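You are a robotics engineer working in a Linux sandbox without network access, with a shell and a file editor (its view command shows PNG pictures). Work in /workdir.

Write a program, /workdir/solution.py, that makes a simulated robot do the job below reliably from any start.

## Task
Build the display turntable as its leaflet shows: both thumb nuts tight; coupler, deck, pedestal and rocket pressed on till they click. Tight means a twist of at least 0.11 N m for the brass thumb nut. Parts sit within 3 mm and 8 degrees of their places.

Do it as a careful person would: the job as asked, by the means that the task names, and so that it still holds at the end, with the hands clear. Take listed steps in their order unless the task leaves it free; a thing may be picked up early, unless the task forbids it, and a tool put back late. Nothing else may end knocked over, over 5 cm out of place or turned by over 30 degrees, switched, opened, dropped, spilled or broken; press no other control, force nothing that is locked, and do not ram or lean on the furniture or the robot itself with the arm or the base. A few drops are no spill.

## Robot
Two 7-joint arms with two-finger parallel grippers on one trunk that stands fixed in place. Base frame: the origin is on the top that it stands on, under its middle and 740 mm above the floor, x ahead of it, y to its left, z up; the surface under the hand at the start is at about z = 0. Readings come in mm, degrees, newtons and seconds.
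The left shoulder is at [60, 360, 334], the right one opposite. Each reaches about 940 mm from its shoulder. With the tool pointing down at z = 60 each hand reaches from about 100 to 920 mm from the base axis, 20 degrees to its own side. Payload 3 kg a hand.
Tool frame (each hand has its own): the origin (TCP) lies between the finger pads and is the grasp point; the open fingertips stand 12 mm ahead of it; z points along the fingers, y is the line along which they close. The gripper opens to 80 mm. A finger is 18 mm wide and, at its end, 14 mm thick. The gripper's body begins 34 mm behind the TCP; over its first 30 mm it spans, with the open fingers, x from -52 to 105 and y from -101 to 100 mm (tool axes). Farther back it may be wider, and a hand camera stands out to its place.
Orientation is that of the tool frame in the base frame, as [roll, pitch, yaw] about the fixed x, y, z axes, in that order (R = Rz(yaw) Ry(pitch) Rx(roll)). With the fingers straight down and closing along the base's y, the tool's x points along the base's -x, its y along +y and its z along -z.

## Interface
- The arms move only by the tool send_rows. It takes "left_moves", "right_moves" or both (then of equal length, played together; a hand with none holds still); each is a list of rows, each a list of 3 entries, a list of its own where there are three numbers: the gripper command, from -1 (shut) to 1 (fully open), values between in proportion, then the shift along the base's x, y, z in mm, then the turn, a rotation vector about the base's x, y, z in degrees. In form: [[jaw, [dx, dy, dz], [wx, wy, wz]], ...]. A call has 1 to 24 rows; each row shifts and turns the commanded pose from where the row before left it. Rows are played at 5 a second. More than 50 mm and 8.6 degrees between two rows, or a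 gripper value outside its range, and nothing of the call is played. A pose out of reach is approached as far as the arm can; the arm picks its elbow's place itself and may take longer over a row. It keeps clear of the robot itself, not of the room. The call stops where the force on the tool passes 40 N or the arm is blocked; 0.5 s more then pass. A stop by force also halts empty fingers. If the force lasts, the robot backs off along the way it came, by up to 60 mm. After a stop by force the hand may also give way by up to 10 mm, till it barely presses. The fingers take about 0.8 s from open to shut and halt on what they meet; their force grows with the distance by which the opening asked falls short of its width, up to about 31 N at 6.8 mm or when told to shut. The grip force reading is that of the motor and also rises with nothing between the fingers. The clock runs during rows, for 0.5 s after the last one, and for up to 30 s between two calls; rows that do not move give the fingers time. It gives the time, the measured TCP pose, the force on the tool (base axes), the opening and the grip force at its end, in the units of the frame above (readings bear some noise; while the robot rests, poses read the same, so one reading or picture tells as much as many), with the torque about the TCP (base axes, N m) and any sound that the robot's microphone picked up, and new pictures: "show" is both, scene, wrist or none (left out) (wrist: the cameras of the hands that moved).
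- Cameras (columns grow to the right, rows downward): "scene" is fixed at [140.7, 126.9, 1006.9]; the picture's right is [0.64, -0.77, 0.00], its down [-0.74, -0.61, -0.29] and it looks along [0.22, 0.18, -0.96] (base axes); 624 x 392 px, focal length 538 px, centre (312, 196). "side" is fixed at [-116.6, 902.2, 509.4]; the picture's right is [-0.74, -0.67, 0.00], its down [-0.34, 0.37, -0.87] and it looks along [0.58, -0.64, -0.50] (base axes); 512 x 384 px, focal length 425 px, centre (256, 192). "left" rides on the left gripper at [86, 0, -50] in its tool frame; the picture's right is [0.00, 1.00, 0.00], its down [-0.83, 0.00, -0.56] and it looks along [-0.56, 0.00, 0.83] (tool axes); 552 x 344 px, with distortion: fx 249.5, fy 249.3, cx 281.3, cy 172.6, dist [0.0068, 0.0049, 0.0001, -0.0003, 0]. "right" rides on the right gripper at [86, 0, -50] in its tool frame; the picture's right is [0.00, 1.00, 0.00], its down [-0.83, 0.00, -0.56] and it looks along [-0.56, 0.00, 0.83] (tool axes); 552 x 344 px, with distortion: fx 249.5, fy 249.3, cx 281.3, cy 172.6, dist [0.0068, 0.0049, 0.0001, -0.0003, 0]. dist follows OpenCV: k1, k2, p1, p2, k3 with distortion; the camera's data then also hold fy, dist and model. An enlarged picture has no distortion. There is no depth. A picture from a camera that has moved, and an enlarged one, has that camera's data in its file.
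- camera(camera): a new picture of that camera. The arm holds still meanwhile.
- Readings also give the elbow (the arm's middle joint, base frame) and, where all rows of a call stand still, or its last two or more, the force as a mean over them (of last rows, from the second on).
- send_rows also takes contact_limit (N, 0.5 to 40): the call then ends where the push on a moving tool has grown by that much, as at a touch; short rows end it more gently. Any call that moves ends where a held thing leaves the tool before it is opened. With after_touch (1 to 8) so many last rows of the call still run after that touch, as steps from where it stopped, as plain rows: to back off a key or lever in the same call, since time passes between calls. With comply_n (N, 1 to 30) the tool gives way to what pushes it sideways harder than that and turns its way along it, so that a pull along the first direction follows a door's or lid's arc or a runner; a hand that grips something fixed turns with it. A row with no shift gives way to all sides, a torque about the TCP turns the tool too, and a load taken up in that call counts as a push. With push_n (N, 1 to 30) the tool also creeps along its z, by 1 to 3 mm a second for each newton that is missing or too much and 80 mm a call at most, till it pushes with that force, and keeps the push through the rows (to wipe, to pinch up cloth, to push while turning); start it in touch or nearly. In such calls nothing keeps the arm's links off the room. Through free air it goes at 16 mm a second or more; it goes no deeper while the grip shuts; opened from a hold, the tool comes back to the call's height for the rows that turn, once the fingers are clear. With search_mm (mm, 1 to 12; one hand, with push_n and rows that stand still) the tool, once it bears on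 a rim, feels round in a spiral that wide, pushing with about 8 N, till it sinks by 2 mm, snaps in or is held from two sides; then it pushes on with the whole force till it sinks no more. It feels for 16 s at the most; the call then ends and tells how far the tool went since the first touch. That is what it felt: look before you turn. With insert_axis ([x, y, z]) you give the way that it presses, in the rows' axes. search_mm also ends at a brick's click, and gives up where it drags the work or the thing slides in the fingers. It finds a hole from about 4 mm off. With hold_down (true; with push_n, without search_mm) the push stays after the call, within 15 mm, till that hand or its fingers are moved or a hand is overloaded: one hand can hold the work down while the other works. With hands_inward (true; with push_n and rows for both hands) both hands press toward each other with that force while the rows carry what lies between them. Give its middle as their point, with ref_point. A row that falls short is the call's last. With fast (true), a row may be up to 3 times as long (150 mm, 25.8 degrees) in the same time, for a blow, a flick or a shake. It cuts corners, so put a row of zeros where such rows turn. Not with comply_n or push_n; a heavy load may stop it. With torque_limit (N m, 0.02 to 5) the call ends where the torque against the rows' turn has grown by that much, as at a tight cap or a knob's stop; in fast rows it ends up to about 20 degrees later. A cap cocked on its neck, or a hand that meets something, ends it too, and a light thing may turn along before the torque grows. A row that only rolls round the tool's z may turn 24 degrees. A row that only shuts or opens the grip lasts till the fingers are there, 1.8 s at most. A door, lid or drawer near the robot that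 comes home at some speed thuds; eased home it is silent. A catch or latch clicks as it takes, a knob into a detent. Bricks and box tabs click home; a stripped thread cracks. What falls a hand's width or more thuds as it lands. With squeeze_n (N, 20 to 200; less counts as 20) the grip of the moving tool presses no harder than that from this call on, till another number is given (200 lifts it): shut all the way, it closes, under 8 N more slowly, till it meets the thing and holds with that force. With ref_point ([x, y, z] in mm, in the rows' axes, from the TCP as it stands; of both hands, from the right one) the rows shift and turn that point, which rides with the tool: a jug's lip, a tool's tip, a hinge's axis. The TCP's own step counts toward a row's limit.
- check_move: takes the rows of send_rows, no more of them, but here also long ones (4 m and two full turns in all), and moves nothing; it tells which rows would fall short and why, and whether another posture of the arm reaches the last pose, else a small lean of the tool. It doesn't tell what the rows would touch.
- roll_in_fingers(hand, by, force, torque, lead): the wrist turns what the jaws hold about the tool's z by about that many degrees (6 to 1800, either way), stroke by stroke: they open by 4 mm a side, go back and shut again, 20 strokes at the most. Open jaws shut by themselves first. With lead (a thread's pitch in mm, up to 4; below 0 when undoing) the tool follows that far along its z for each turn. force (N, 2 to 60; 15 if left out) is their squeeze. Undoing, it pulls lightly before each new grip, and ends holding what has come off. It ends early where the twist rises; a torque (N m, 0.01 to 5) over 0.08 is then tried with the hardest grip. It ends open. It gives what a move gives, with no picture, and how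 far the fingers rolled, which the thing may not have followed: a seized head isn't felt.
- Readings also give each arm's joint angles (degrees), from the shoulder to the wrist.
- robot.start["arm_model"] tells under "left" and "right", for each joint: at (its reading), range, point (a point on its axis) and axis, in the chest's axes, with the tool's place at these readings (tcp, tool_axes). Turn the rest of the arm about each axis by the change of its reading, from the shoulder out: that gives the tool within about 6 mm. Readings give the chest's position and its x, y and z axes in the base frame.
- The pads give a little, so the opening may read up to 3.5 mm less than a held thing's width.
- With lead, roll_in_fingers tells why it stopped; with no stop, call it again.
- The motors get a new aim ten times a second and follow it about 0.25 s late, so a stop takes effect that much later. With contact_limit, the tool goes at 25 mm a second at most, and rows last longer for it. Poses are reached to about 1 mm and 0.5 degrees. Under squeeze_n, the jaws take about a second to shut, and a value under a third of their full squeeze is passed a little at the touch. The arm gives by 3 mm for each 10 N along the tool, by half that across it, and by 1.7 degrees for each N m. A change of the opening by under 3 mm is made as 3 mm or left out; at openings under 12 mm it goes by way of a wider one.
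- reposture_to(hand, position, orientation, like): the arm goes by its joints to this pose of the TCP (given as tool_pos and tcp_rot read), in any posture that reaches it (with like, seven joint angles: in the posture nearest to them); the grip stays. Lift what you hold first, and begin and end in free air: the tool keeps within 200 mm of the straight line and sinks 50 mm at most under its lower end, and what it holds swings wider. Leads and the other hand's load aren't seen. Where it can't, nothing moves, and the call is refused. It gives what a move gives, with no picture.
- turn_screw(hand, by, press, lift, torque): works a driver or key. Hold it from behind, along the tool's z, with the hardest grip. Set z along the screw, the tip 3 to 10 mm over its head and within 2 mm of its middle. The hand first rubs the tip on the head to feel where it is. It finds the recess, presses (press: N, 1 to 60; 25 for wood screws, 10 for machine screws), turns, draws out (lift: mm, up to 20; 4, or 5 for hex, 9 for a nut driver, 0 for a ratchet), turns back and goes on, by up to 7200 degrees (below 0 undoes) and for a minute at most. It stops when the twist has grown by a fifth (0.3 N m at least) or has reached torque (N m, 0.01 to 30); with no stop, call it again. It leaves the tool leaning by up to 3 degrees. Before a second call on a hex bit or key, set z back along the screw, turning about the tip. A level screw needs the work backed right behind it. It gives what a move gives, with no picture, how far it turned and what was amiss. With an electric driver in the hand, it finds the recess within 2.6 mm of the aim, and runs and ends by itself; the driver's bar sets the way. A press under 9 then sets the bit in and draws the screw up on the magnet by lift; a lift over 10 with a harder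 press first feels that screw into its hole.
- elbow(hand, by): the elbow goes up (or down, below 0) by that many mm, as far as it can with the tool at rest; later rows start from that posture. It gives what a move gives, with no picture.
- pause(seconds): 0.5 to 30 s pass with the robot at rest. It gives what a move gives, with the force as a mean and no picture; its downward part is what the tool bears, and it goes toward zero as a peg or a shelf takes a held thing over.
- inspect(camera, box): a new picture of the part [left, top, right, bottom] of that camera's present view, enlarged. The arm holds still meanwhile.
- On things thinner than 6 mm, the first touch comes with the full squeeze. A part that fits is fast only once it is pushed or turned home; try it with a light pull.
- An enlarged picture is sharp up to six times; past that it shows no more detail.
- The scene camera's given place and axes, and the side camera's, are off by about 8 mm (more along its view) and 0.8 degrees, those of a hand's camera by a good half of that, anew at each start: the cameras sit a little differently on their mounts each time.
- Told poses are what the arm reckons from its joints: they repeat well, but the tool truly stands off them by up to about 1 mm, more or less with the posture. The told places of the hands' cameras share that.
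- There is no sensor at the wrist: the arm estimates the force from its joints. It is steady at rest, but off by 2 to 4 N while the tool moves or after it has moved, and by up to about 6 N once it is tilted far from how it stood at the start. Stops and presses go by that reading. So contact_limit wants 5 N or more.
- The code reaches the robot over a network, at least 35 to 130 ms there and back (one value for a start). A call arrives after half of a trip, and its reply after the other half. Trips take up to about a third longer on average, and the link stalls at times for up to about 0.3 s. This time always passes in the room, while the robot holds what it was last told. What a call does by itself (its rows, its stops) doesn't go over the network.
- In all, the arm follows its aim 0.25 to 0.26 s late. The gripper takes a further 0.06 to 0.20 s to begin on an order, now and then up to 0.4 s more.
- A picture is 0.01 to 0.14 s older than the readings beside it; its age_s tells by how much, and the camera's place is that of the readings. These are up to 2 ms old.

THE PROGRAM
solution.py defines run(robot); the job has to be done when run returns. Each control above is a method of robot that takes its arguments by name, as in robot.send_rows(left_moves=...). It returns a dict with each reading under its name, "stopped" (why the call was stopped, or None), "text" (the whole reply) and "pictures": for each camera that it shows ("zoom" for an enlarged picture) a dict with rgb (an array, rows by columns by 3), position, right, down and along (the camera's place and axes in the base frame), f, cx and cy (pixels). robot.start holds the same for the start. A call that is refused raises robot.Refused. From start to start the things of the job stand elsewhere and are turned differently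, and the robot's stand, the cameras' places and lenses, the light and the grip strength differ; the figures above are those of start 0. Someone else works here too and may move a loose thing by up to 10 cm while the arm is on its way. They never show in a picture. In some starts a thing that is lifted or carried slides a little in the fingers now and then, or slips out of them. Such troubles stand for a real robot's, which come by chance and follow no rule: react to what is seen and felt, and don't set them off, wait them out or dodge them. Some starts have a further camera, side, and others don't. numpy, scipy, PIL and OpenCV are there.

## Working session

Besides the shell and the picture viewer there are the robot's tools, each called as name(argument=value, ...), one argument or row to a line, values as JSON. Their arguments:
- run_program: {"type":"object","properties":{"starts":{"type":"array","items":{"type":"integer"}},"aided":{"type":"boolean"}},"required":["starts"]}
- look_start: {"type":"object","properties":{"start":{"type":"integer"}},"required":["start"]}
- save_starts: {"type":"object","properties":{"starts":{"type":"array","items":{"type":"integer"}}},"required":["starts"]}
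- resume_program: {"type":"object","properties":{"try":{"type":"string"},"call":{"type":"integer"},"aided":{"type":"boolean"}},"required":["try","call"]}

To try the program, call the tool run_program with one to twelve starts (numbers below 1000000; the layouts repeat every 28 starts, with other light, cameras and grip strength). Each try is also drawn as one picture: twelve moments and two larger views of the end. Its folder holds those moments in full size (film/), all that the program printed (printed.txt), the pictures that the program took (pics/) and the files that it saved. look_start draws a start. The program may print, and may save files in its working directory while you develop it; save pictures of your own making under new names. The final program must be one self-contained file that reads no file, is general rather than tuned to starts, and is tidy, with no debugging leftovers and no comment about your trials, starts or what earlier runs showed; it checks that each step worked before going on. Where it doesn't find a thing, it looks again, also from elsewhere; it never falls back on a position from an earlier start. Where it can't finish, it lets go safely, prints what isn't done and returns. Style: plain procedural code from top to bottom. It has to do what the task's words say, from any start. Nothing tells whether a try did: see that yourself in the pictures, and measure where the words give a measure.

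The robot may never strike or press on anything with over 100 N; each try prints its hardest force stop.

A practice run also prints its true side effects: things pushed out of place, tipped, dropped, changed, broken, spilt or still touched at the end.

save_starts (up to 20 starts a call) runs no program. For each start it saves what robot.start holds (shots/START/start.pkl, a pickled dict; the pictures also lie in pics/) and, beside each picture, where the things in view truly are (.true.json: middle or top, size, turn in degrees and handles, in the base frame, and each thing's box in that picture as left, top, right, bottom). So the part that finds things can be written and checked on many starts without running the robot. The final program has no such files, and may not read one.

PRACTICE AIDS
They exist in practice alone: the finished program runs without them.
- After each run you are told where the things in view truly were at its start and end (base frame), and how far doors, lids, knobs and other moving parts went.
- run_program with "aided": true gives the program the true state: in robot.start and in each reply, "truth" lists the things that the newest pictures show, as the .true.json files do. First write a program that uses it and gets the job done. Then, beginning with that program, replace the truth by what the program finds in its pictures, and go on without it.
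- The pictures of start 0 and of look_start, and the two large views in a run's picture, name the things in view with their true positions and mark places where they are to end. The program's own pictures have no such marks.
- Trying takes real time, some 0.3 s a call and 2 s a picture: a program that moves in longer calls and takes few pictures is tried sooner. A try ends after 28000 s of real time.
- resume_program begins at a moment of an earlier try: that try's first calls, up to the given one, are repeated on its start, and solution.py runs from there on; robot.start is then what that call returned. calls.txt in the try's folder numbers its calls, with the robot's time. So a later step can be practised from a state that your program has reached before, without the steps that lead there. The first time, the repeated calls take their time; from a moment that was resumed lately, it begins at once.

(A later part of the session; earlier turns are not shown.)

```bash
cd /workdir; cat src/d_parts.py src/e_search.py
```

```text
# ---------------------------------------------------------------- what is known about the things

def grip(width, heights, closing=None, at=(0, 0), mounts=True):
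    """A place for the middle of the pads. `closing` is the way across flat faces; a round grip has none."""
    return SimpleNamespace(width=width, heights=heights, closing=closing, at=at, mounts=mounts)


def end_grips(length):
    return [grip(length, (length / 2,), (0, 0, side), mounts=False) for side in (1, -1)]


def kind(colour, symmetry, rests=(), tops=(), grips=(), depth=0, clicks=False, most_slant=50, easy_slant=20):
    """What a kind of thing looks like and how it is handled.

    symmetry: how many turns round its axis look alike (0: all). rests: (tilt, roll) of its ways to lie.
    tops: (half length, half width, height) of what a part could fall on. depth: how far it slides onto its seat.
    most_slant: how far the fingers may lean from its axis while it is mounted; up to easy_slant no regrasp is worth it.
    """
    return SimpleNamespace(colour=colour, symmetry=symmetry, rests=[(0, 0), *rests], tops=tops, grips=grips, depth=depth,
                           clicks=clicks, most_slant=most_slant, easy_slant=easy_slant)


KINDS = {
    "plinth": kind("white", 4, tops=[(90, 90, TOP)]),
    "leaflet": kind("white", 1),
    "rack": kind("black", 2, tops=[(60, 13, 7.8)]),
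    "spacer": kind("blue", 0, [(90, 0)], depth=30, grips=[grip(12.4, (15.5, 17.5, 19.5)), *end_grips(19.5)]),
    "motor": kind("teal", 1, depth=10.5, grips=[
        grip(26.4, (11.5, 14, 17), (0, 1, 0), (30, 0)), grip(26.4, (11.5, 14, 17, 20), (0, -1, 0), (30, 0), mounts=False),
        grip(6.6, (35, 37.5, 40), at=(-14, 0), mounts=False), grip(48, (8, 4, 0), mounts=False)]),
    "nut": kind("brass", 0, [(90, 0), (180, 0)], depth=4, most_slant=3, grips=[
        grip(18, (12.5, 14, 15.5, 17)), grip(18, (7.5, 2, -0.5, -2), mounts=False), *end_grips(12.7)]),
    "post": kind("black", 2, [(90, 0), (90, 90)], depth=8.3, grips=[
        *(grip(20, (15.5, 18, 21), (side, 0, 0)) for side in (1, -1)), *(grip(14, (16, 21, 26), (0, side, 0)) for side in (1, -1)),
        *end_grips(41)]),
    "coupler": kind("black", 4, depth=8, clicks=True, grips=[grip(9.8, (23, 25, 27, 28.5)), grip(16.8, (3, 0, -2.5), mounts=False)]),
    "deck": kind("card", 0, tops=[(70, 70, 4)], depth=11.8, clicks=True, grips=[grip(30, (13.5, 16, 18.5))]),
    "pedestal": kind("black", 0, [(90, 0)], depth=15, clicks=True, grips=[grip(43.8, (11.5, 14, 17)), grip(8, (40, 43), mounts=False)]),
    "rocket": kind("red", 4, [(102, 0), (95, 45)], depth=11, clicks=True, most_slant=62, easy_slant=62, grips=[grip(25, (46, 50, 54.5))]),
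}
FALLS = {name: falls_of(SHAPES[name]) for name, known in KINDS.items() if known.grips}
NUT_LOOSE, NUT_TIGHT, THREAD_PITCH, NUT_OPENING, NUT_TORQUE = 52.1, 47.9, 0.7, 24, 0.16
FREE_TURN = 2136  # so far a nut spins down its thread before it can touch the motor's ear


def leaflet_steps():
    """Each part with its seat on the plinth, in the leaflet's order. The nuts are gone over twice, as one can ease the other."""
    def steps(name, seats, turns=False, free_turn=0):
        return [SimpleNamespace(name=name, seat=seat, turns=turns, free_turn=free_turn) for seat in seats]

    def on_studs(height):
        return [frame((*stud, height)) for stud in STUDS]

    return (steps("spacer", on_studs(TOP)) + steps("motor", [frame((14, 0, 28))]) + steps("nut", on_studs(NUT_LOOSE))
            + steps("nut", on_studs(NUT_TIGHT), turns=True, free_turn=FREE_TURN) + steps("nut", on_studs(NUT_TIGHT), turns=True)
            + steps("post", [spin(45 + 90 * k) @ frame((68, 0, 26.8), (0, 0, 90)) for k in range(4)])
            + steps("coupler", [frame((0, 0, 55))]) + steps("deck", [frame((0, 0, 68.7))])
            + steps("pedestal", [frame((0, 0, 72.5))]) + steps("rocket", [frame((0, 0, 102.4))]))


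# ---------------------------------------------------------------- finding things by colour and outline

WOOD = np.array([170.0, 150.0, 112.0])
# Each colour as (log red/green, log blue/green, log brightness), less that of the wooden top: mean and spread.
COLOURS = {
    "wood": ((0, 0, -0.1), (0.025, 0.04, 0.35)), "card": ((0.08, -0.08, -0.1), (0.02, 0.03, 0.25)),
    "brass": ((0.1, -0.45, -0.25), (0.07, 0.14, 0.45)), "black": ((-0.1, 0.21, -0.7), (0.045, 0.075, 0.33)),
    "white": ((-0.125, 0.23, 0.42), (0.035, 0.05, 0.25)), "teal": ((-0.25, 0.23, 0.05), (0.07, 0.06, 0.35)),
    "blue": ((-0.35, 0.68, -0.6), (0.16, 0.18, 0.4)), "red": ((0.7, 0.15, -0.7), (0.28, 0.14, 0.45)),
    "steel": ((-0.12, 0.23, 0), (0.06, 0.08, 0.1)),
}
CELL = 4
GROUND = np.stack(np.meshgrid(np.arange(0, 760, CELL), np.arange(-600, 920, CELL), 0.0, indexing="ij"), -1)[:, :, 0]


def white_balance(views):
    """The gains for red, green and blue that give the wooden top in these views its usual colour."""
    spots, samples = box(np.arange(130, 470, 5), np.arange(-200, 480, 5), [0]), []
    for view in views:
        pixels = np.int32(project(view, spots))
        samples.append(view.image[tuple(pixels[((pixels >= 0) & (pixels < view.size)).all(1)].T[::-1])])
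    samples = np.vstack(samples) + 1
    tints = np.log(samples / samples[:, [1]])
    woody = np.ones(len(samples), bool)
    for limit in (0.15, 0.1, 0.07, 0.07):
        woody = norm(tints - np.median(tints[woody], axis=0), axis=1) < limit
    return np.float32(WOOD / np.median(samples[woody], axis=0))


def on_level(view, pixel, height):
    """The point at this height that the pixel shows."""
    ray = view.camera[:3, :3] @ np.r_[(pixel - view.centre) / view.f, 1]
    return view.camera[:3, 3] + ray * (height - view.camera[2, 3]) / min(ray[2], -0.1)


def pixels_per_mm(view):
    return view.f / norm(on_level(view, view.size / 2, 0) - view.camera[:3, 3])


def read_colours(view):
    """Give the view, for each colour, a map of how surely each pixel has it."""
    logs = np.log((view.image + 6) / (WOOD + 6))
    tint, brightness = logs[..., [0, 2]] - logs[..., [1]], logs[..., 1]
    is_wood = np.float32(norm(tint, axis=2) < 0.11)
    level = cv2.GaussianBlur(brightness * is_wood, (0, 0), 25) / (cv2.GaussianBlur(is_wood, (0, 0), 25) + 0.01)
    features = np.dstack([tint, brightness - level])
    odds = {name: (1 + (((features - mean) / spread) ** 2).sum(2) / 6) ** -4.5 / np.prod(spread)
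            for name, (mean, spread) in COLOURS.items()}
    total = sum(odds.values())
    view.colours = {name: np.float32(value / total) for name, value in odds.items()}
    for name in ("blue", "brass"):  # a long patch of these colours is a lead of another kit
        _, labels, patches, _ = cv2.connectedComponentsWithStats(np.uint8(view.colours[name] > 0.3))
        view.colours[name][(patches[:, 2:4].max(1)[labels] > 75 * pixels_per_mm(view)) & (labels > 0)] = 0
    view.clear = np.ones(is_wood.shape, np.float32)
    for shape, pose in view.screens:
        block_out(view, shape, pose)


def block_out(view, shape, pose):
    """Leave out of the search what this shape covers in the view."""
    view.clear[cv2.dilate(painted(view, shape, pose, [None, *COLOURS], view.size), np.ones((5, 5))) > 0] = 0


def rub_out_racks(view, things):
    """A rack is darker than the black parts; take its shade out of the view's black, so that a part lying on it stands out."""
    brightness = view.image.mean(2)
    for rack in (thing for thing in things if thing.name == "rack"):
        covered = painted(view, rack.shape, rack.pose, ["black"], view.size) * (view.clear > 0)
        if covered.any():
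            dark = brightness < 1.5 * np.percentile(brightness[covered > 0], 40)
            view.colours["black"][dark & (cv2.dilate(covered, np.ones((int(6 * pixels_per_mm(view)) | 1,) * 2)) > 0)] = 0


def bare_wood(views, spots):
    """For a grid of spots on the top: how surely some view shows bare wood there, or -1 where none sees it."""
    return np.max([cv2.remap(np.where(view.clear > 0, view.colours["wood"], -1), np.float32(project(view, spots)), None,
                             cv2.INTER_NEAREST, borderValue=-1) for view in views], axis=0)


def open_ground(views, known):
    """Which cells of the top bear nothing but what stands on these known points; even a thin lead takes a cell."""
    def narrowed(view):
        scale = pixels_per_mm(view)
        wood = cv2.erode(cv2.GaussianBlur(view.colours["wood"], (0, 0), scale), np.ones((int(10 * scale) + 1,) * 2))
        return changed(view, colours={"wood": wood})

    distance = cKDTree(known[known[:, 2] < 50, :2]).query(GROUND[..., :2], distance_upper_bound=20)[0]
    return (bare_wood(map(narrowed, views), GROUND) > 0.35) | (distance < 14)


def find_leaflets(views, behind):
    """The leaning sheets farther off than `behind`: each hides a wide block of the top, with wood before and beside it."""
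    wood = bare_wood(views, GROUND)
    deep, wide = 40 // CELL, 420 // CELL
    pattern = np.full((deep + 4, wide + 8), 3, np.float32)
    pattern[:4], pattern[4:, 4:-4] = 1, -0.8
    score = cv2.matchTemplate(np.where(wood < 0, 0, 2 * wood - 1), pattern / abs(pattern).sum(), cv2.TM_CCORR)
    score[:int(behind / CELL)] = 0
    leaflets = []
    while score.max() > 0.45:
        row, column = np.unravel_index(score.argmax(), score.shape)
        score[:, max(0, column - wide):column + wide] = 0
        pose = frame(GROUND[row + 4, column + 4] + (94, 208, 0), (0, 0, -90))
        leaflets.append(thing_at("leaflet", fit(views, SHAPES["leaflet"], pose, np.array([3, 3, 0, 0, 0, 3]), 8)[0]))
    return leaflets


def thing_at(name, pose, sureness=1.0, shape=None):
    return SimpleNamespace(name=name, shape=shape or SHAPES[name], tops=KINDS[name].tops, pose=pose, sureness=sureness)


def middle_of(thing):
    return moved(thing.pose, thing.shape.middle)


def window(image, corner, size):
    return cv2.warpAffine(image, np.float32([[1, 0, -corner[0]], [0, 1, -corner[1]]]), tuple(map(int, size)), flags=cv2.INTER_NEAREST)


def match(view, shape, pose, colour, reach):
    """Slide the shape's coloured picture over the view. Gives the overlap (0 to 1) and the pose at the best place."""
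    middle = moved(pose, shape.middle)
    scale = view.f / max(moved(inv(view.camera), middle)[2], 40)
    rim, reach = int(max(2, (2.5 + 0.04 * shape.radius) * scale)), int(reach * scale) + 1
    pixels = np.clip(project(view, moved(pose, shape.corners)), -reach - 150, view.size + reach + 150)
    corner = np.int32(pixels.min(0)) - rim - 1
    size = np.int32(pixels.max(0)) + rim + 2 - corner
    names = sorted({name for name, _ in shape.solids if name})
    canvas = painted(view, shape, pose, names, size, corner)
    clear = window(view.clear, corner - reach, size + 2 * reach)

    def total(name, mask):
        share = clear * window(view.colours[name], corner - reach, size + 2 * reach) if name else clear
        return cv2.matchTemplate(share, np.float32(mask), cv2.TM_CCORR)

    seen = total(None, canvas > 0)
    around = (cv2.dilate(canvas, cv2.getStructuringElement(cv2.MORPH_ELLIPSE, (2 * rim + 1,) * 2)) > 0) & (canvas == 0)
    common = sum(total(name, canvas == k + 1) for k, name in enumerate(names))
    least = (0.9 if shape.radius < 70 else 0.6) * np.count_nonzero(canvas)
    overlap = common / (np.maximum(seen, least) + total(colour, around) + 1) * (seen > 0.8 * least)
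    _, best, _, place = cv2.minMaxLoc(overlap)
    return best, frame(on_level(view, project(view, middle) + place - reach, middle[2]) - middle) @ pose


def settled(shape, pose, floor):
    return raised(pose, floor - moved(pose, shape.corners)[:, 2].min())


def toppled(name, pose, floor=0):
    """The pose in which the part comes to rest when it is let go in this one."""
    shape, falls = SHAPES[name], FALLS[name]
    corners, up = moved(pose, shape.corners), pose[:3, :3] @ falls.ends[falls.starts.query(pose[2, :3])[1]]
    return settled(shape, turning(up, UP, corners[corners[:, 2].argmin()]) @ pose, floor)


def ways_to_lie(name):
    """The poses in which the thing can rest, with its middle over the origin."""
    shape, known = SHAPES[name], KINDS[name]
    poses = []
    for tilt, roll in known.rests:
        span = 360 if tilt % 180 else 360 / known.symmetry if known.symmetry else 1
        for yaw in np.arange(0, span, np.clip(600 / shape.radius, 8, 20)):
            poses.append(settled(shape, spin(yaw) @ frame(turn=(0, tilt, 0)) @ spin(roll) @ frame(-shape.middle), 0))
    return poses


def floor_at(view, pixel, things):
    """The height of what a loose part seen at this pixel would rest on."""
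    heights = [0.0]
    for thing in things:
        for half_x, half_y, height in thing.tops:
            x, y, _ = abs(moved(inv(thing.pose), on_level(view, pixel, thing.pose[2, 3] + height + 8)))
            if x < half_x and y < half_y:
                heights.append(thing.pose[2, 3] + height)
    return max(heights)


def shrunk(view, scale):
    """The colour maps of the view at a smaller size."""
    small = {name: cv2.resize(image, None, fx=scale, fy=scale, interpolation=cv2.INTER_AREA)
             for name, image in [*view.colours.items(), (None, view.clear)]}
    return SimpleNamespace(camera=view.camera, f=view.f * scale, centre=(view.centre + 0.5) * scale - 0.5,
                           size=np.array(small[None].shape[::-1]), clear=small[None], colours=small)


def guesses(view, name, shape, supports):
    """The thing in those poses in which it would explain a patch of its colour in this view."""
    colour, poses = KINDS[name].colour, ways_to_lie(name)
    view = shrunk(view, min(1, 20 / (shape.radius * pixels_per_mm(view))))
    radius = shape.radius * pixels_per_mm(view)
    blurred = cv2.GaussianBlur(view.colours[colour] * view.clear, (0, 0), 0.25 * radius)
    peaks = (blurred >= cv2.dilate(blurred, np.ones((int(1.4 * radius) | 1,) * 2))) & (blurred > 0.15)
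    for pixel in np.argwhere(peaks)[np.argsort(-blurred[peaks])][:14, ::-1]:
        floor, tries = floor_at(view, pixel, supports) * UP, []
        for pose in poses:
            middle = moved(pose, shape.middle)
            pose = frame(on_level(view, pixel, (middle + floor)[2]) - middle) @ pose
            tries.append(match(view, shape, pose, colour, 0.8 * shape.radius))
        tries.sort(key=lambda entry: -entry[0])
        for overlap, pose in tries[:3]:
            if overlap > max(0.3, 0.9 * tries[0][0]):
                for reach in (0.3, 0.1):
                    pose = match(view, shape, pose, colour, reach * shape.radius)[1]
                yield thing_at(name, pose, overlap, shape)


def judged(views, thing):
    """The thing, fitted anew to the views that show it, with how sure that is (0 to 1)."""
    shape, known, middle = thing.shape, KINDS[thing.name], middle_of(thing)
    views = [view for view in views if (abs(project(view, middle) - view.size / 2) < view.size / 2).all()] or views
    turn = 8 if known.symmetry or abs(thing.pose[2, 2]) < 0.99 else 0
    pose, share = fit(views, shape, thing.pose, np.array([3, 3, 0, 0, 0, turn]), 2 + 0.04 * shape.radius)
    overlaps = [match(view, shape, pose, known.colour, 1)[0] for view in views]
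    wood = bare_wood(views, ring(shape.radius + 6, 0, middle)[None])
    standing = 1 if moved(pose, shape.corners)[:, 2].min() > 3 else min(1, 4 * np.mean(wood > 0.5))
    return changed(thing, pose=pose, share=share, sureness=standing * share * sum(overlaps) / max(1, np.count_nonzero(overlaps)))


def explained(view, thing, others):
    """Whether the others already account for most of the coloured patch where the thing is seen."""
    others = [other for other in others if (other.name == "rack") == (thing.name == "rack")]
    own, *taken = (painted(view, each.shape, each.pose, [KINDS[thing.name].colour], view.size) for each in [thing, *others])
    taken = cv2.dilate(np.max([0 * own, *taken], axis=0), np.ones((3, 3)))
    return taken[own > 0].sum() >= 0.55 * own.sum()


def near_enough(view, thing):
    """Whether the view is fine enough there to tell one thing from another."""
    return norm(middle_of(thing) - view.camera[:3, 3]) / view.f < max(1.5, thing.shape.radius / 30)


def new_guesses(view, name, shape, known):
    """Those guesses that are neither a known thing nor a drawing on a leaflet."""
    def drawn(thing, sheet):
        return hidden(sheet.shape, moved(inv(sheet.pose) @ thing.pose, shape.corners), moved(inv(sheet.pose), view.camera[:3, 3])).mean() > 0.35

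    return [guess for guess in guesses(view, name, shape, known) if near_enough(view, guess) and not explained(view, guess, known)
            and not any(drawn(guess, sheet) for sheet in known if sheet.name == "leaflet")]


def suspects(views, name, known):
    """The likeliest few patches of the part's colour that nothing known explains; it may lie there in some odd pose."""
    found, things = [(guess, view) for view in views for guess in new_guesses(view, name, SHAPES[name], known)], []
    for guess, view in sorted(found, key=lambda entry: -entry[0].sureness):
        if len(things) < 3 and not explained(view, guess, things):
            things.append(guess)
            yield guess


def detect(views, shapes, known=()):
    """The things of these kinds (name: shape) that the views show besides the known ones, the surest first."""
    found = [(judged([view], guess), view) for name, shape in shapes.items() for view in views
             for guess in new_guesses(view, name, shape, known)]
    things = []
    for thing, view in sorted(found, key=lambda entry: -entry[0].sureness):
        if thing.sureness > 0.2 and not explained(view, thing, [*known, *things]):
            things.append(judged(views, thing))
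    return sorted([thing for thing in things if thing.sureness > 0.2], key=lambda thing: -thing.sureness)


def in_sight(view, thing, others):
    """Whether the view would show nearly all of the thing."""
    points = moved(thing.pose, thing.shape.corners)
    clear = cv2.remap(view.clear, np.float32(project(view, points))[None], None, cv2.INTER_NEAREST)[0] > 0
    for other in others:
        if other is not thing and clear.mean() > 0.85:
            clear &= ~hidden(other.shape, moved(inv(other.pose), points + 0.5 * UP), moved(inv(other.pose), view.camera[:3, 3]))
    return clear.mean() > 0.85 and near_enough(view, thing)


def crossing(views, poses, point):
    """Where a model's point truly is, if each view sees it in the direction that its pose tells."""
    eyes = [view.camera[:3, 3] for view in views]
    across = [np.eye(3) - 0.999 * np.outer(ray, ray) for ray in (unit(moved(pose, point) - eye) for pose, eye in zip(poses, eyes))]
    return np.linalg.solve(sum(across), sum(flat @ moved(pose, point) for flat, pose in zip(across, poses)))


def in_any_pose(views, thing):
    """The thing in whatever pose best matches these close views from several sides."""
    shape, known = thing.shape, KINDS[thing.name]
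    small = [shrunk(view, min(1, 16 / (shape.radius * pixels_per_mm(view)))) for view in views]

    def placed(pose, reach):
        overlaps, poses = zip(*(match(view, shape, pose, known.colour, reach) for view in small))
        return np.mean(overlaps), frame(crossing(views, poses, shape.middle) - moved(pose, shape.middle)) @ pose

    def fitted(pose, reach):
        pose, share = fit(views, shape, pose, np.array([3, 3, 3, 10, 10, 10]), reach)
        return changed(thing, pose=pose, share=share, sureness=share * np.mean([match(view, shape, pose, known.colour, 1)[0] for view in small]))

    middle = frame(moved(placed(thing.pose, 0.3 * shape.radius + 14)[1], shape.middle))
    rolls = np.arange(0, 360 / known.symmetry, 22.5) if known.symmetry else [0]
    tries = [placed(middle @ turning(UP, axis) @ spin(roll) @ frame(-shape.middle), 0.5 * shape.radius)
             for axis, roll in product(directions(100 if known.symmetry else 200), rolls) if axis[2] > 0.5 or thing.name != "deck"]
    fits = [fitted(pose, 1 + 0.12 * shape.radius) for _, pose in sorted(tries, key=lambda entry: -entry[0])[:24]]
    for count in (5, 2):
        fits = [fitted(each.pose, 1 + 0.06 * shape.radius) for each in sorted(fits, key=lambda each: -each.sureness)[:count]]
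    return max(fits, key=lambda each: each.sureness)
```

```bash
cd /workdir; cat src/f_arm.py src/g_planning.py
```

```text
# ---------------------------------------------------------------- the left arm: postures and the room round it

SHOULDER = np.array([60.0, 360.0, 334.0])
SIGNS = np.array([-1, 1, -1, 1, -1, 1, -1])
LIMITS = np.array([(-164, 164), (-99, 99), (-164, 164), (6, 174), (-164, 164), (-33, 179), (-209, 119)])
UPPER_ARM, FOREARM, ELBOW_OFFSET, WRIST_OFFSET, HAND_LENGTH = 316, 384, 82.5, 88, 207
HAND_BOXES = np.array([[(-26, -104, -60), (26, 104, -32)], [(-34, -104, -110), (34, 104, -60)], [(70, -18, -82), (108, 18, -38)],
                       [(-54, -18, -90), (-28, 18, -46)], [(30, -18, -110), (90, 18, -60)]])
HAND_CORNERS = np.vstack([box(*corners.T) for corners in np.r_[HAND_BOXES, finger_boxes(40)]])
HAND_BALLS = np.array([(0, y * share, z, radius) for y, z, radius in ((73, -53, 23), (58, -97, 33)) for share in (-1, -0.33, 0.33, 1)]
                      + [(93, 0, -59, 12), (-40, 0, -68, 18)])
# What the arm keeps clear of: its own base, the trunk and the base of the right arm, as (x, y, z, radius).
FIXED_BALLS = np.array([(65, 354, 0, 106), (65, 354, 40, 108), (65, 354, 85, 103), (65, 354, 119, 104), (-20, 360, 44, 103),
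                        (60, 360, 174, 84), (60, 360, 214, 85), (30, 0, 20, 62), (30, 0, 100, 62)]
                       + [(30, 0, z, 24) for z in range(160, 900, 40)] + [(60, -360, z, 110) for z in range(0, 700, 100)])
LOW_HOVER, HOVER, LOW_TRAVEL, TRAVEL = 45, 70, 105, 175
WIDE_OPEN = 80


def cheapest(options):
    return min((option for option in options if option and option.cost < np.inf), key=lambda option: option.cost, default=None)


def angle_round(axis, a, b):
    return np.degrees(np.arctan2((cross(a, b) * axis).sum(-1), (a * b).sum(-1)))


def links(joints):
    """For rows of joint angles: the seven joint axes, the elbow, the wrist and the tool's pose."""
    angles = np.radians(joints * SIGNS).T[..., None]
    axes = [np.array([0.0, 1.0, 0.0]), UP + np.zeros((len(joints), 3))]
    for angle in angles[:6]:
        axes.append(axes[-2] * np.cos(angle) + cross(axes[-1], axes[-2]) * np.sin(angle))
    upper, hinge, fore, pitch, z = axes[3:]
    outward = cross(pitch, z)
    x = outward * np.cos(angles[6]) + cross(z, outward) * np.sin(angles[6])
    elbow = SHOULDER + UPPER_ARM * upper + ELBOW_OFFSET * cross(hinge, upper)
    wrist = elbow + FOREARM * fore - ELBOW_OFFSET * cross(hinge, fore)
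    tool = np.tile(np.eye(4), (len(joints), 1, 1))
    tool[:, :3] = np.stack([x, cross(z, x), z, wrist + HAND_LENGTH * z - WRIST_OFFSET * outward], 2)
    return np.stack(axes[1:], 1), elbow, wrist, tool


def postures(pose):
    """Rows of joint angles that put the tool at this pose, a few for each angle of the last joint."""
    last, branch, side = np.array(np.meshgrid(np.arange(*LIMITS[6], 4), (1, -1), (1, -1))).reshape(3, -1, 1)
    x, y, z, at = pose[:3].T
    outward = np.cos(np.radians(last)) * x + np.sin(np.radians(last)) * y
    pitch, reach = cross(z, outward), at - HAND_LENGTH * z + WRIST_OFFSET * outward - SHOULDER
    a, b, c = np.hypot(UPPER_ARM, ELBOW_OFFSET), np.hypot(FOREARM, ELBOW_OFFSET), norm(reach, axis=1, keepdims=True)
    along, slant = reach / c, (reach / c * pitch).sum(1, keepdims=True)
    with np.errstate(invalid="ignore", divide="ignore"):
        at_wrist = np.arccos((b * b + c * c - a * a) / (2 * b * c)) + np.arctan2(ELBOW_OFFSET, FOREARM)
        at_shoulder = np.arccos((a * a + c * c - b * b) / (2 * a * c)) + np.arctan2(ELBOW_OFFSET, UPPER_ARM)
        share, across = -slant / np.tan(at_wrist) / np.sqrt(1 - slant ** 2), unit(pitch - slant * along)
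        across = share * across + branch * np.sqrt(1 - share ** 2) * cross(along, across)
        fore, upper = np.cos(at_wrist) * along + np.sin(at_wrist) * across, np.cos(at_shoulder) * along - np.sin(at_shoulder) * across
        hinge, swing = cross(along, across), side * unit(cross(UP, upper))
        joints = SIGNS * np.c_[angle_round(UP, np.array([0, 1, 0]), swing), angle_round(swing, UP, upper),
                               angle_round(upper, swing, hinge), angle_round(hinge, upper, fore), angle_round(fore, hinge, pitch),
                               angle_round(pitch, fore, z), -last]
        return joints[((joints > LIMITS[:, 0]) & (joints < LIMITS[:, 1])).all(1)]


def follow(joints, pose):
    """Where rows of joint angles end up when the tool moves on to a nearby pose, and whether each gets there smoothly."""
    smooth = True
    for share in (1 / 4, 1 / 3, 1 / 2, 1, 1):
        axes, elbow, wrist, tool = links(joints)
        pivots = np.stack([SHOULDER + 0 * elbow] * 3 + [elbow, wrist, wrist, tool[:, :3, 3]], 1)
        slopes = np.concatenate([cross(axes, tool[:, None, :3, 3] - pivots), 200 * axes], 2) * SIGNS[:, None]
        error = np.c_[pose[:3, 3] - tool[:, :3, 3], 100 * cross(tool[:, :3, :3].transpose(0, 2, 1), pose[:3, :3].T).sum(1)]
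        step = share * np.degrees(slopes @ np.linalg.solve(slopes.transpose(0, 2, 1) @ slopes + 20 * np.eye(6), error[..., None]))[..., 0]
        joints = joints + step
        smooth &= ((abs(step) < 10) & (joints > LIMITS[:, 0] + 1) & (joints < LIMITS[:, 1] - 1)).all(1)
    return joints, smooth & (norm(error, axis=1) < 3)


def balls(centres, radii):
    return np.dstack([np.stack(centres, 1), np.tile(radii, (len(centres[0]), 1))])


def arm_room(joints, around, travelling=False, carried=None):
    """For rows of joint angles: how far (mm, or degrees) the arm stays from its limits, from itself and from what is around.

    The robot wants more room when it is travelling by its joints. The hand counts against the things
    around only where `carried` gives the points of its load (which may be none).
    """
    axes, elbow, wrist, tool = links(joints)
    _, swing, upper, hinge, fore, pitch, z = axes.transpose(1, 0, 2)
    flange = tool[:, :3, 3] - HAND_LENGTH * z
    shoulder = balls([SHOULDER + 35 * swing - 70 * UP] + [SHOULDER + d * swing for d in (-68, 0, 68)]
                     + [SHOULDER + d * upper for d in (70, 130, 190)], [72] + [75] * 6)
    lower_arm = balls([elbow + d * hinge for d in (-55, 55)] + [wrist - d * fore for d in (310, 260, 210)], [55] * 5)
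    wrist = balls([wrist - d * fore - 80 * pitch for d in (160, 110, 60)] + [wrist + d * pitch for d in (-75, -30, 15)]
                  + [flange + d * z for d in (-19, 15, 65)], [30, 45, 40, 36, 36, 64, 53, 36, 36])
    fingers = [(0, side * (around.opening / 2 + 5), -8, 13) for side in (1, -1)]
    hand = np.r_[HAND_BALLS, fingers, np.zeros((0, 4)) if carried is None else np.c_[carried, np.full(len(carried), 3)]]
    hand = balls((tool[:, :3, :3] @ hand[:, :3].T + tool[:, :3, 3:]).transpose(2, 0, 1), hand[:, 3])

    def gaps(a, b):
        distance = np.sqrt(sum((a[:, :, None, k] - b[:, None, :, k]) ** 2 for k in range(3)))
        return (distance - a[:, :, None, 3] - b[:, None, :, 3]).min((1, 2))

    def from_obstacles(a):
        return (np.minimum(around.tree.query(a[..., :3], distance_upper_bound=135)[0], a[..., 2]) - a[..., 3]).min(1) - 22

    far = np.hstack([wrist, hand])
    whole = np.hstack([lower_arm, far])
    return np.min([np.minimum(joints - LIMITS[:, 0], LIMITS[:, 1] - joints).min(1) * 2 - 8 * travelling,
                   gaps(far, shoulder) - 20 * travelling, gaps(wrist[:, 1:2], shoulder[:, [1, 3]]) - 23,
                   gaps(whole, FIXED_BALLS[None]) - 5 * travelling, around.wall - (whole[..., 0] + whole[..., 3]).max(1) - 25,
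                   from_obstacles(lower_arm) - 40, from_obstacles(wrist if carried is None else far),
                   abs(joints[:, None] - around.refused).max(2).min(1) - 20 * travelling], axis=0)


def hand_room(points, pose, opening, heights=(0,)):
    """How far the hand stays from these points, at this pose and at these heights above it."""
    boxes = np.r_[HAND_BOXES, finger_boxes(opening)]
    corners = moved(pose, HAND_CORNERS)
    points = points[((points > corners.min(0) - 12) & (points < corners.max(0) + (12, 12, 12 + max(heights)))).all(1)]
    points = np.vstack([points - height * UP for height in heights])
    points = moved(inv(pose), points[points[:, 2] > corners[:, 2].min() - 12])
    outside = np.maximum(boxes[:, None, 0] - points, points - boxes[:, None, 1])
    return norm(np.maximum(outside, 0), axis=2).min(initial=12)


def lowest_of_hand(pose):
    return moved(pose, HAND_CORNERS)[:, 2].min()


def posture_cost(joints, room, around):
    return (0.15 * abs(joints[:, 2]) + 0.03 * abs(joints - around.joints).sum(1) + np.maximum(0, 15 - room)
            + 12 * np.maximum(0, 5 - room) + np.where(room > 0, 0, np.inf))


def walk(joints, room, poses, around):
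    """Follow these tool poses from rows of joint angles; yields each pose with the rows there and their least room so far."""
    for pose in poses:
        joints, room, alive = joints.copy(), room.copy(), room > 0
        if alive.any():
            joints[alive], reached = follow(joints[alive], pose)
            room[alive] = np.where(reached, np.minimum(room[alive], arm_room(joints[alive], around)), -np.inf)
        yield pose, joints, room


def way_down(pose, around, turns=(), least=LOW_HOVER):
    """The best way to come down on this tool pose and to turn there: the posture to start from, the place to hover, the cost.

    Near the arm's own base there is no room overhead, so the hand comes in from farther out, and if need be only `least` above.
    """
    joints = postures(pose)
    room = np.where(abs(joints[:, 2]) < 120, arm_room(joints, around), -np.inf) if len(joints) else np.zeros(0)
    joints, room, options = joints[room > 0], room[room > 0], []
    if not len(joints):
        return None
    for _, _, room in walk(joints, room, [pose @ spin(turn) for turn in turns], around):
        pass
    usual, most = max(LOW_HOVER, LOW_TRAVEL - pose[2, 3]), max(LOW_HOVER, TRAVEL - pose[2, 3])
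    outward = 35 * unit((pose[:3, 3] - SHOULDER) * (1 - UP)) + 20 * UP
    for detour, height, step in ((0, usual, (most - usual) / 3 * UP), (12, usual, outward), (40, least, outward)):
        if room.max() <= 0 or any(option.cost < 50 for option in options):
            break
        *_, (low, *there) = walk(joints, room, [raised(pose, share * height) for share in (0.5, 1)], around)
        for entry, start, left in walk(*there, [frame(k * step) @ low for k in range(4)], around):
            if left.max() <= 0 or detour and hand_room(around.points, entry, around.opening) < 10:
                break
            cost = posture_cost(start, np.minimum(left, arm_room(start, around, travelling=True)), around)
            cost += detour + 0.15 * max(0, TRAVEL - entry[2, 3]) + 2 * max(0, LOW_TRAVEL - entry[2, 3])
            hover = raised(pose, min(HOVER, (low if detour else entry)[2, 3] - pose[2, 3]))
            options.append(SimpleNamespace(cost=cost.min(), joints=start[cost.argmin()], pose=pose, hover=hover))
    return cheapest(options)


def between(start, goal):
    return np.linspace(start, goal, int(abs(goal - start).max() / 4) + 2)


def route(goal, around, carried):
    """Postures to go through, joint by joint, so that the arm and its load stay clear and the hand stays high.

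    Where an end of the way is cramped, that much less room will do near it.
    """
    def clear(joints):
        at = links(joints)[3][:, :3, 3]
        allowance = (lack - 0.1 * norm(at[:, None] - ends, axis=2)).max(1, initial=0) + 2
        return at[:, 2].min() > ends[:, 2].min(initial=TRAVEL) - 25 and (arm_room(joints, around, True, carried) + allowance).min() > 0

    start, chance = around.joints, np.random.default_rng(len(around.refused))
    ends, lack = links(np.array([start, goal]))[3][:, :3, 3], -arm_room(np.array([start, goal]), around, True, carried)
    detours = [[]] + [[np.clip(start + (goal - start) * chance.uniform(0.1, 0.9) + chance.normal(0, spread, 7) * (1, 1, 0.5, 1, 1, 1, 1),
                               LIMITS[:, 0] + 8, LIMITS[:, 1] - 8)] for spread in np.linspace(5, 45, 600)]
    for detour in detours:
        stops = [start, *detour, goal]
        if clear(np.array(stops)) and all(clear(between(a, b)) for a, b in zip(stops, stops[1:])):
            return [joints for a, b in zip(stops, stops[1:]) for joints in legs(a, b)]
    raise RuntimeError("there is no clear way for the arm")


def legs(start, goal):
    """Cut a joint move into pieces over which the tool goes nearly straight."""
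    path = links(between(start, goal))[3][:, :3, 3]
    off_line = norm(cross(path - path[0], unit(path[-1] - path[0])), axis=1).max()
    if max(off_line, norm(path - path[0], axis=1).max() - norm(path[-1] - path[0])) < 130 and path[:, 2].min() > path[[0, -1], 2].min() - 30:
        return [goal]
    return legs(start, (start + goal) / 2) + legs((start + goal) / 2, goal)


# ---------------------------------------------------------------- choosing grasps and places

PAD = 3.5
# How the open fingers stand round a grip: their gap, how far they stay short of it, how far aside and how far askew.
# All but the first are for tight places; as they shut, the fingers shove the part to the middle and turn it square.
STANCES = [SimpleNamespace(gap=gap, short=short, aside=aside, skew=skew) for gap, short, aside, skew in (
    (9, 0, 0, 0), (5, 0, 0, 0), (6, 4, 0, 0), (6, 7, 0, 0), (6, 0, 12, 0), (6, 0, -12, 0), (6, 0, 23, 0), (6, 0, -23, 0),
    (6, 0, 0, 35), (6, 0, 0, -35), (5, 7, 0, 12), (5, 7, 0, -12), (5, 9.5, 0, 22), (5, 9.5, 0, -22))]
RISE = (0, 10, 20, 32, 45, 58, HOVER)
SET_DOWN_PITCHES = np.arange(-45, 62)
SET_DOWN_POSES = np.array([pointing_down((0, 0, 0), 0, pitch) for pitch in SET_DOWN_PITCHES])
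SHOVE = 37  # so far the plinth may be pushed to make room
NEAREST_WALL = 680  # the arm keeps within this till it has seen the leaflet, which leans against the wall


def joints_now(cell):
    return np.array(cell.now["left_joint angles"], float)


def surroundings(cell, without=None):
    """Everything that stands on the top, as points. For the arm's checks they are thinned out, and tall things get a wide berth."""
    points = np.vstack([-999 * UP] + [moved(thing.pose, thing.shape.skin) for thing in cell.things if thing is not without])
    coarse = np.vstack([points] + [points[points[:, 2] > 120] + shift for shift in box((-25,), (-30, 30), (20,))])
    wall = min((thing.pose[0, 3] + 100 for thing in cell.things if thing.name == "leaflet"), default=NEAREST_WALL)
    return SimpleNamespace(points=points, tree=cKDTree(np.unique((coarse / 14).round(), axis=0) * 14), wall=wall, known={},
                           joints=joints_now(cell), opening=cell.now["left_opening"], refused=np.array(cell.refused))


def failures_at(cell, pose):
    return sum(distance < 12 and angle < 12 for distance, angle in (apart(pose, other) for other in cell.failed))


def approach(cell, around, pose, opening):
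    """How to bring the hand down on this pose with the fingers so far open, or None."""
    key = (pose * [20, 20, 20, 2] + 0.001).round().astype(int).tobytes(), opening
    if key not in around.known:
        room, failures = hand_room(around.points, pose, opening, RISE), failures_at(cell, pose)
        way = around.known[key] = way_down(pose, changed(around, opening=opening)) if room > 1.5 and failures < 2 else None
        if way:
            way.cost += max(0, 12 - room) + 4 * max(0, 4 - room) + 120 * failures
    return around.known[key]


def slant_of(hold):
    """How far the fingers lean from the axis of a part that they hold; `hold` is the part's pose in the tool frame."""
    return 180 - lean_of(hold)


def closing_ways(place, pose, stance):
    """The directions along which the fingers could close on this grip, in lists that differ only in yaw."""
    if place.closing:
        return [[pose[:3, :3] @ place.closing]]
    if abs(pose[2, 2]) > 0.99:
        return [] if stance.skew else [[(pose @ spin(turn))[:3, 1] for turn in range(0, 360, 15 if stance is STANCES[0] else 9)]]
    level, axis = unit(cross(UP, pose[:3, 2])), pose[:3, 2]
    return [[moved(frame(turn=turn * axis), level)] for turn in range(0, 360, 20 if stance is STANCES[0] else 180)]


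def grasp_groups(thing, stance):
    """The ways to take the thing, the most natural first: (cost, grip, hold, tool poses that differ only in yaw)."""
    axis, squared, groups = thing.pose[:3, 2], spin(stance.skew) @ thing.pose, []
    lifts, upward = (0, 2, 4, 5.5, 7) if abs(axis[2]) < 0.99 else (0,), unit(UP - axis[2] * axis)
    for number, place in enumerate(KINDS[thing.name].grips):
        widest = place.width + 0.5 * abs(stance.skew)
        place = changed(place, stance=stance, widest=widest, opening=widest + stance.gap + 2 * abs(stance.aside), release=widest + 7)
        for ways in closing_ways(place, squared, stance) if place.opening <= WIDE_OPEN else ():
            roll = np.degrees(np.arcsin(np.clip(ways[0][2], -1, 1))) * (abs(ways[0][2]) > 0.05)
            for (rank, height), lift, pitch in product(enumerate(place.heights), lifts, range(-45, 61, 5)) if abs(roll) < 32 else ():
                if abs(pitch) >= 30 or not stance.short:
                    cost = abs(pitch) + 2 * abs(roll) + 4 * rank + 2 * lift + (0 if place.mounts else 5) + number
                    groups.append((cost, place, moved(thing.pose, (*place.at, height)) + lift * upward, roll, pitch, ways))
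    own, aside = moved(thing.pose, thing.shape.skin), frame((0, stance.aside, 0))
    for cost, place, middle, roll, pitch, ways in sorted(groups, key=lambda group: group[0]):
        in_hand = frame(turn=(roll, 0, 0)) @ frame((stance.short * np.sign(pitch), 0, 0), (0, 180 + pitch, 0)) @ frame((0, 0, -PAD))
        poses = [frame(middle, (0, 0, np.degrees(np.arctan2(-x, y)))) @ in_hand for x, y, _ in ways]
        hold = hold_at(poses[0] @ aside, place, thing)
        # The pads' grooves would twist a round part that leans only a little from them.
        grooved = not place.closing and 3 < min(slant_of(hold), 180 - slant_of(hold)) < 28
        if not grooved and lowest_of_hand(poses[0]) > 1.8:
            poses = [pose @ aside for pose in poses if hand_room(own, pose, place.widest + 2.5) > 0.6
                     and (len(lifts) == 1 or hand_room(own, pose @ aside, place.opening, (4, 8, 14, 20, 32)) > 0.3)]
            if poses:
                yield cost, place, hold, poses


def hold_at(pose, place, thing):
    """The thing's pose in the tool frame once the fingers have shut on it from this tool pose."""
    squared = frame(pose[:3, 3], place.stance.skew * UP) @ frame(-pose[:3, 3]) @ thing.pose
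    return frame((0, place.stance.aside, 0)) @ inv(pose) @ squared


def plan_mount(cell, around, name, seat, hold, opening):
    """How to bring a part that is held so onto its seat, turned in whichever way suits the arm."""
    seats = [seat @ spin(turn) for turn in np.arange(0, 360, 360 / (KINDS[name].symmetry or 24))]
    ways = [(approach(cell, around, cell.plinth.pose @ seat @ inv(hold), opening), seat) for seat in seats]
    return cheapest(changed(way, seat=seat) for way, seat in ways if way)


def plan_direct(cell, thing, seat, stance=STANCES[0]):
    """The best grasp from which the thing can go straight onto its seat."""
    around, best = surroundings(cell, thing), None
    for cost, place, hold, poses in grasp_groups(thing, stance):
        if best and 2 * cost + 25 > best.cost:
            break
        for pose in poses if place.mounts and slant_of(hold) <= KINDS[thing.name].most_slant else ():
            way = approach(cell, around, pose, place.opening)
            onward = way and plan_mount(cell, around, thing.name, seat, hold_at(pose, place, thing), place.release)
            if onward:
                best = cheapest([best, changed(way, cost=2 * cost + way.cost + onward.cost, grip=place, slant=slant_of(hold), direct=True)])
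    return best


def stage_of(lean):
    """0 for a part that stands, 1 for one on its side, 2 for one on its head."""
    return np.digitize(lean, (20, 110))


def set_down_pose(thing, hold, opening):
    """The tool pose over the origin from which the held thing, let go, comes to rest nearest to upright."""
    falls, shape, poses = FALLS[thing.name], thing.shape, SET_DOWN_POSES @ hold
    ends = falls.ends[falls.starts.query(poses[:, 2, :3], 20)[1]]
    rest = np.degrees(np.arccos(ends[..., 2].min(1).clip(-1, 1)))  # at worst, if it is held a few degrees otherwise
    topple, stage = np.degrees(np.arccos((ends[:, 0] * poses[:, 2, :3]).sum(1).clip(-1, 1))), stage_of(rest)
    cost = 2 * topple + 2 * abs(rest - 90 * stage) + 0.05 * abs(SET_DOWN_PITCHES)
    cost += 180 * stage + 70 * (stage >= max(1, stage_of(lean_of(thing.pose)))) if thing.name != "rocket" else 200 * (stage != 1)
    height = -(poses[:, 2, :3] @ shape.corners.T).min(1) - poses[:, 2, 3]
    cost[height + (SET_DOWN_POSES[:, 2, :3] @ HAND_CORNERS.T).min(1) < 1.5] = np.inf
    best = cost.argmin()
    corners, middle = moved(poses[best], shape.corners), moved(poses[best], shape.middle)
    if topple[best] > 25:
        opening = np.clip(2 * abs(corners[:, 1]).max() + 7, opening, WIDE_OPEN)
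    return cheapest([SimpleNamespace(
        pose=frame((-middle[0], -middle[1], height[best])) @ SET_DOWN_POSES[best], cost=cost[best], stage=stage[best], opening=opening,
        radius=norm((corners - middle)[:, :2], axis=1).max() + topple[best] / 4)])


def free_spots(cell, around, near, radius):
    """Places on the bare top, well within the arm's reach, with room for a thing of this radius."""
    taken = ~cell.ground
    rows, columns = np.int32(np.round((around.points[:, :2] - GROUND[0, 0, :2]) / CELL)).T
    taken[np.clip(rows, 0, taken.shape[0] - 1), np.clip(columns, 0, taken.shape[1] - 1)] = True
    room = cv2.distanceTransform(np.uint8(~taken), cv2.DIST_L2, 5) * CELL - radius
    reach = norm(GROUND[..., :2] - SHOULDER[:2], axis=2)
    cost = 0.06 * norm(GROUND - near, axis=2) - np.minimum(room, 50) + 0.5 * np.maximum(0, 320 - reach)
    cost[(room < 10) | (reach < 220) | (reach > 660) | (GROUND[..., 0] < 130)] = np.inf
    for _ in range(8):
        if cost.min() < np.inf:
            spot = GROUND.reshape(-1, 3)[cost.argmin()]
            cost[norm(GROUND - spot, axis=2) < 45] = np.inf
            yield spot


def plan_set_down(cell, thing, hold, opening, seat):
    """Where and how to put the held thing down so that it can be taken again: for its seat, or at least to stand it up."""
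    around, stand, options = surroundings(cell, thing), set_down_pose(thing, hold, opening), []
    after = changed(cell, things=[other for other in cell.things if other is not thing])
    for spot in free_spots(cell, around, middle_of(thing), stand.radius) if stand else ():
        ways = filter(None, (approach(cell, around, frame(spot, (0, 0, yaw)) @ stand.pose, stand.opening) for yaw in range(0, 360, 24)))
        for way in sorted(ways, key=lambda way: way.cost)[:15 if thing.name == "rocket" else 3]:
            result = thing_at(thing.name, toppled(thing.name, way.pose @ hold))
            options.append(changed(way, result=result, radius=stand.radius, opening=stand.opening, onward=plan_direct(after, result, seat)))
            if options[-1].onward or stand.stage and thing.name != "rocket" and plan_shift(after, result, STANCES[0], only_forward=True):
                return options[-1]
    return options[0] if options else None


def plan_shift(cell, thing, stance, only_forward=False):
    """The best grasp for putting the thing down anew; with `only_forward`, it must then be nearer to upright."""
    around, best = surroundings(cell, thing), None
    for cost, place, hold, poses in grasp_groups(thing, stance):
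        if best and cost + 10 > best.cost:
            break
        stand = set_down_pose(thing, hold, place.release)
        if stand and not (only_forward and stand.stage >= stage_of(lean_of(thing.pose)) or best and cost + stand.cost > best.cost):
            for way in filter(None, (approach(cell, around, pose, place.opening) for pose in poses)):
                best = cheapest([best, changed(way, cost=cost + stand.cost + way.cost, grip=place, direct=False)])
    return best


def plan_grasp(cell, thing, seat):
    """The grasp to take next: one for the seat if there is a good one, else one for putting the thing down anew."""
    direct = plan_direct(cell, thing, seat)
    if direct and direct.slant <= KINDS[thing.name].easy_slant and direct.cost < 150:
        return direct
    best = None
    for rank, stance in enumerate(STANCES):
        if not best or best.cost > 130 + 10 * rank:
            shift = plan_shift(cell, thing, stance)
            best = cheapest([best, shift and changed(shift, cost=shift.cost + 10 * rank)])
    if best and direct:
        down = plan_set_down(cell, thing, hold_at(best.pose, best.grip, thing), best.grip.release, seat)
        onward = down and down.onward
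        straighter = onward and direct.slant > max(onward.slant + 8, KINDS[thing.name].easy_slant)
        return best if straighter or onward and best.cost + onward.cost < direct.cost else direct
    return best or direct


def plan_shove(cell, thing, seat):
    """How to push the plinth a little aside, with the fingers at one of its sides, so that the hand can get at the thing."""
    plinth, around = cell.plinth, surroundings(cell)
    others = [other for other in cell.things if other is not plinth]
    points = surroundings(changed(cell, things=[other for other in others if other.name != "deck"])).points
    for side in sorted((plinth.pose @ spin(turn) for turn in range(0, 360, 90)), key=lambda side: (side[:3, 3] - SHOULDER) @ side[:3, 0]):
        shift = frame(-SHOVE * side[:3, 0])
        aside = changed(plinth, pose=shift @ plinth.pose)
        after = changed(cell, plinth=aside, things=[aside, *others])
        if abs(moved(inv(aside.pose), points)[:, :2]).max(1).min() > 95 and apart(aside.pose, cell.first_place)[0] < 46:
            poses = [side @ pointing_down((110, 0, 24), yaw, pitch) for yaw, pitch in ((0, 0), (0, 15), (0, 30), (180, 0), (180, -15))]
            way = cheapest(approach(cell, around, pose, 40) for pose in poses if approach(after, surroundings(after), shift @ pose, 40))
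            if way and plan_grasp(after, thing, seat):
                return changed(way, shift=-(SHOVE + 11) * side[:3, 0], opening=40)
    return None


def plan_nudge(cell, thing):
    """How to push the thing away from its neighbours, with the shut fingers."""
    around, own, middle = surroundings(cell, thing), moved(thing.pose, thing.shape.skin), middle_of(thing)
    tree, room, options = cKDTree(around.points), cv2.distanceTransform(np.uint8(cell.ground), cv2.DIST_L2, 5) * CELL, []
    for yaw, length in product(range(0, 360, 15), (25, 45)):
        ahead = spin(yaw)[:3, 0]
        gaps = [tree.query(own + share * length * ahead)[0].min() for share in (0, 0.25, 0.5, 0.75, 1)]
        end = np.clip(np.int32((middle + length * ahead - GROUND[0, 0])[:2] / CELL), 0, np.array(room.shape) - 1)
        for turn in range(0, 360, 90) if min(gaps) > min(gaps[0] - 1.5, 3) and room[tuple(end)] > thing.shape.radius else ():
            pose = pointing_down((*middle[:2], own[:, 2].min() + 15), yaw + turn)
            while hand_room(own, pose, 0, RISE) < 4:
                pose = frame(-ahead) @ pose
            shift = (length + 4) * ahead
            if all(hand_room(around.points, frame(share * shift) @ pose, 0) > 1.5 for share in (0.25, 0.5, 0.75, 1)):
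                way = approach(cell, around, pose, 0)
                options.append(way and changed(way, cost=way.cost + 0.2 * length - 4 * min(gaps[-1], 30), shift=shift, opening=0))
    return cheapest(options)


def plan_strokes(cell, nut):
    """The widest sweep of the wrist over the nut at this pose, and the way down to where each stroke starts."""
    around = changed(surroundings(cell), opening=NUT_OPENING)
    at = nut[:3, 3] + (KINDS["nut"].grips[0].heights[0] + PAD) * UP
    yaws = np.arange(0, 360, 12)
    rooms = np.array([hand_room(around.points, pointing_down(at, yaw), 27) for yaw in yaws])
    best = None
    for sweep, (k, yaw) in product((120, 96, 72, 48, 24), enumerate(yaws)):
        room, pose = rooms[np.arange(k - sweep // 12, k + 1)].min(), pointing_down(at, yaw)
        cost = 6000 / sweep + 120 * failures_at(cell, pose)
        if room > 1.5 and not (best and cost + 10 > best.cost):
            way = way_down(pose, around, range(24, sweep + 1, 24), least=22)
            best = cheapest([best, way and changed(way, cost=cost + way.cost + 8 * max(0, 5 - room), sweep=sweep)])
    return best
```

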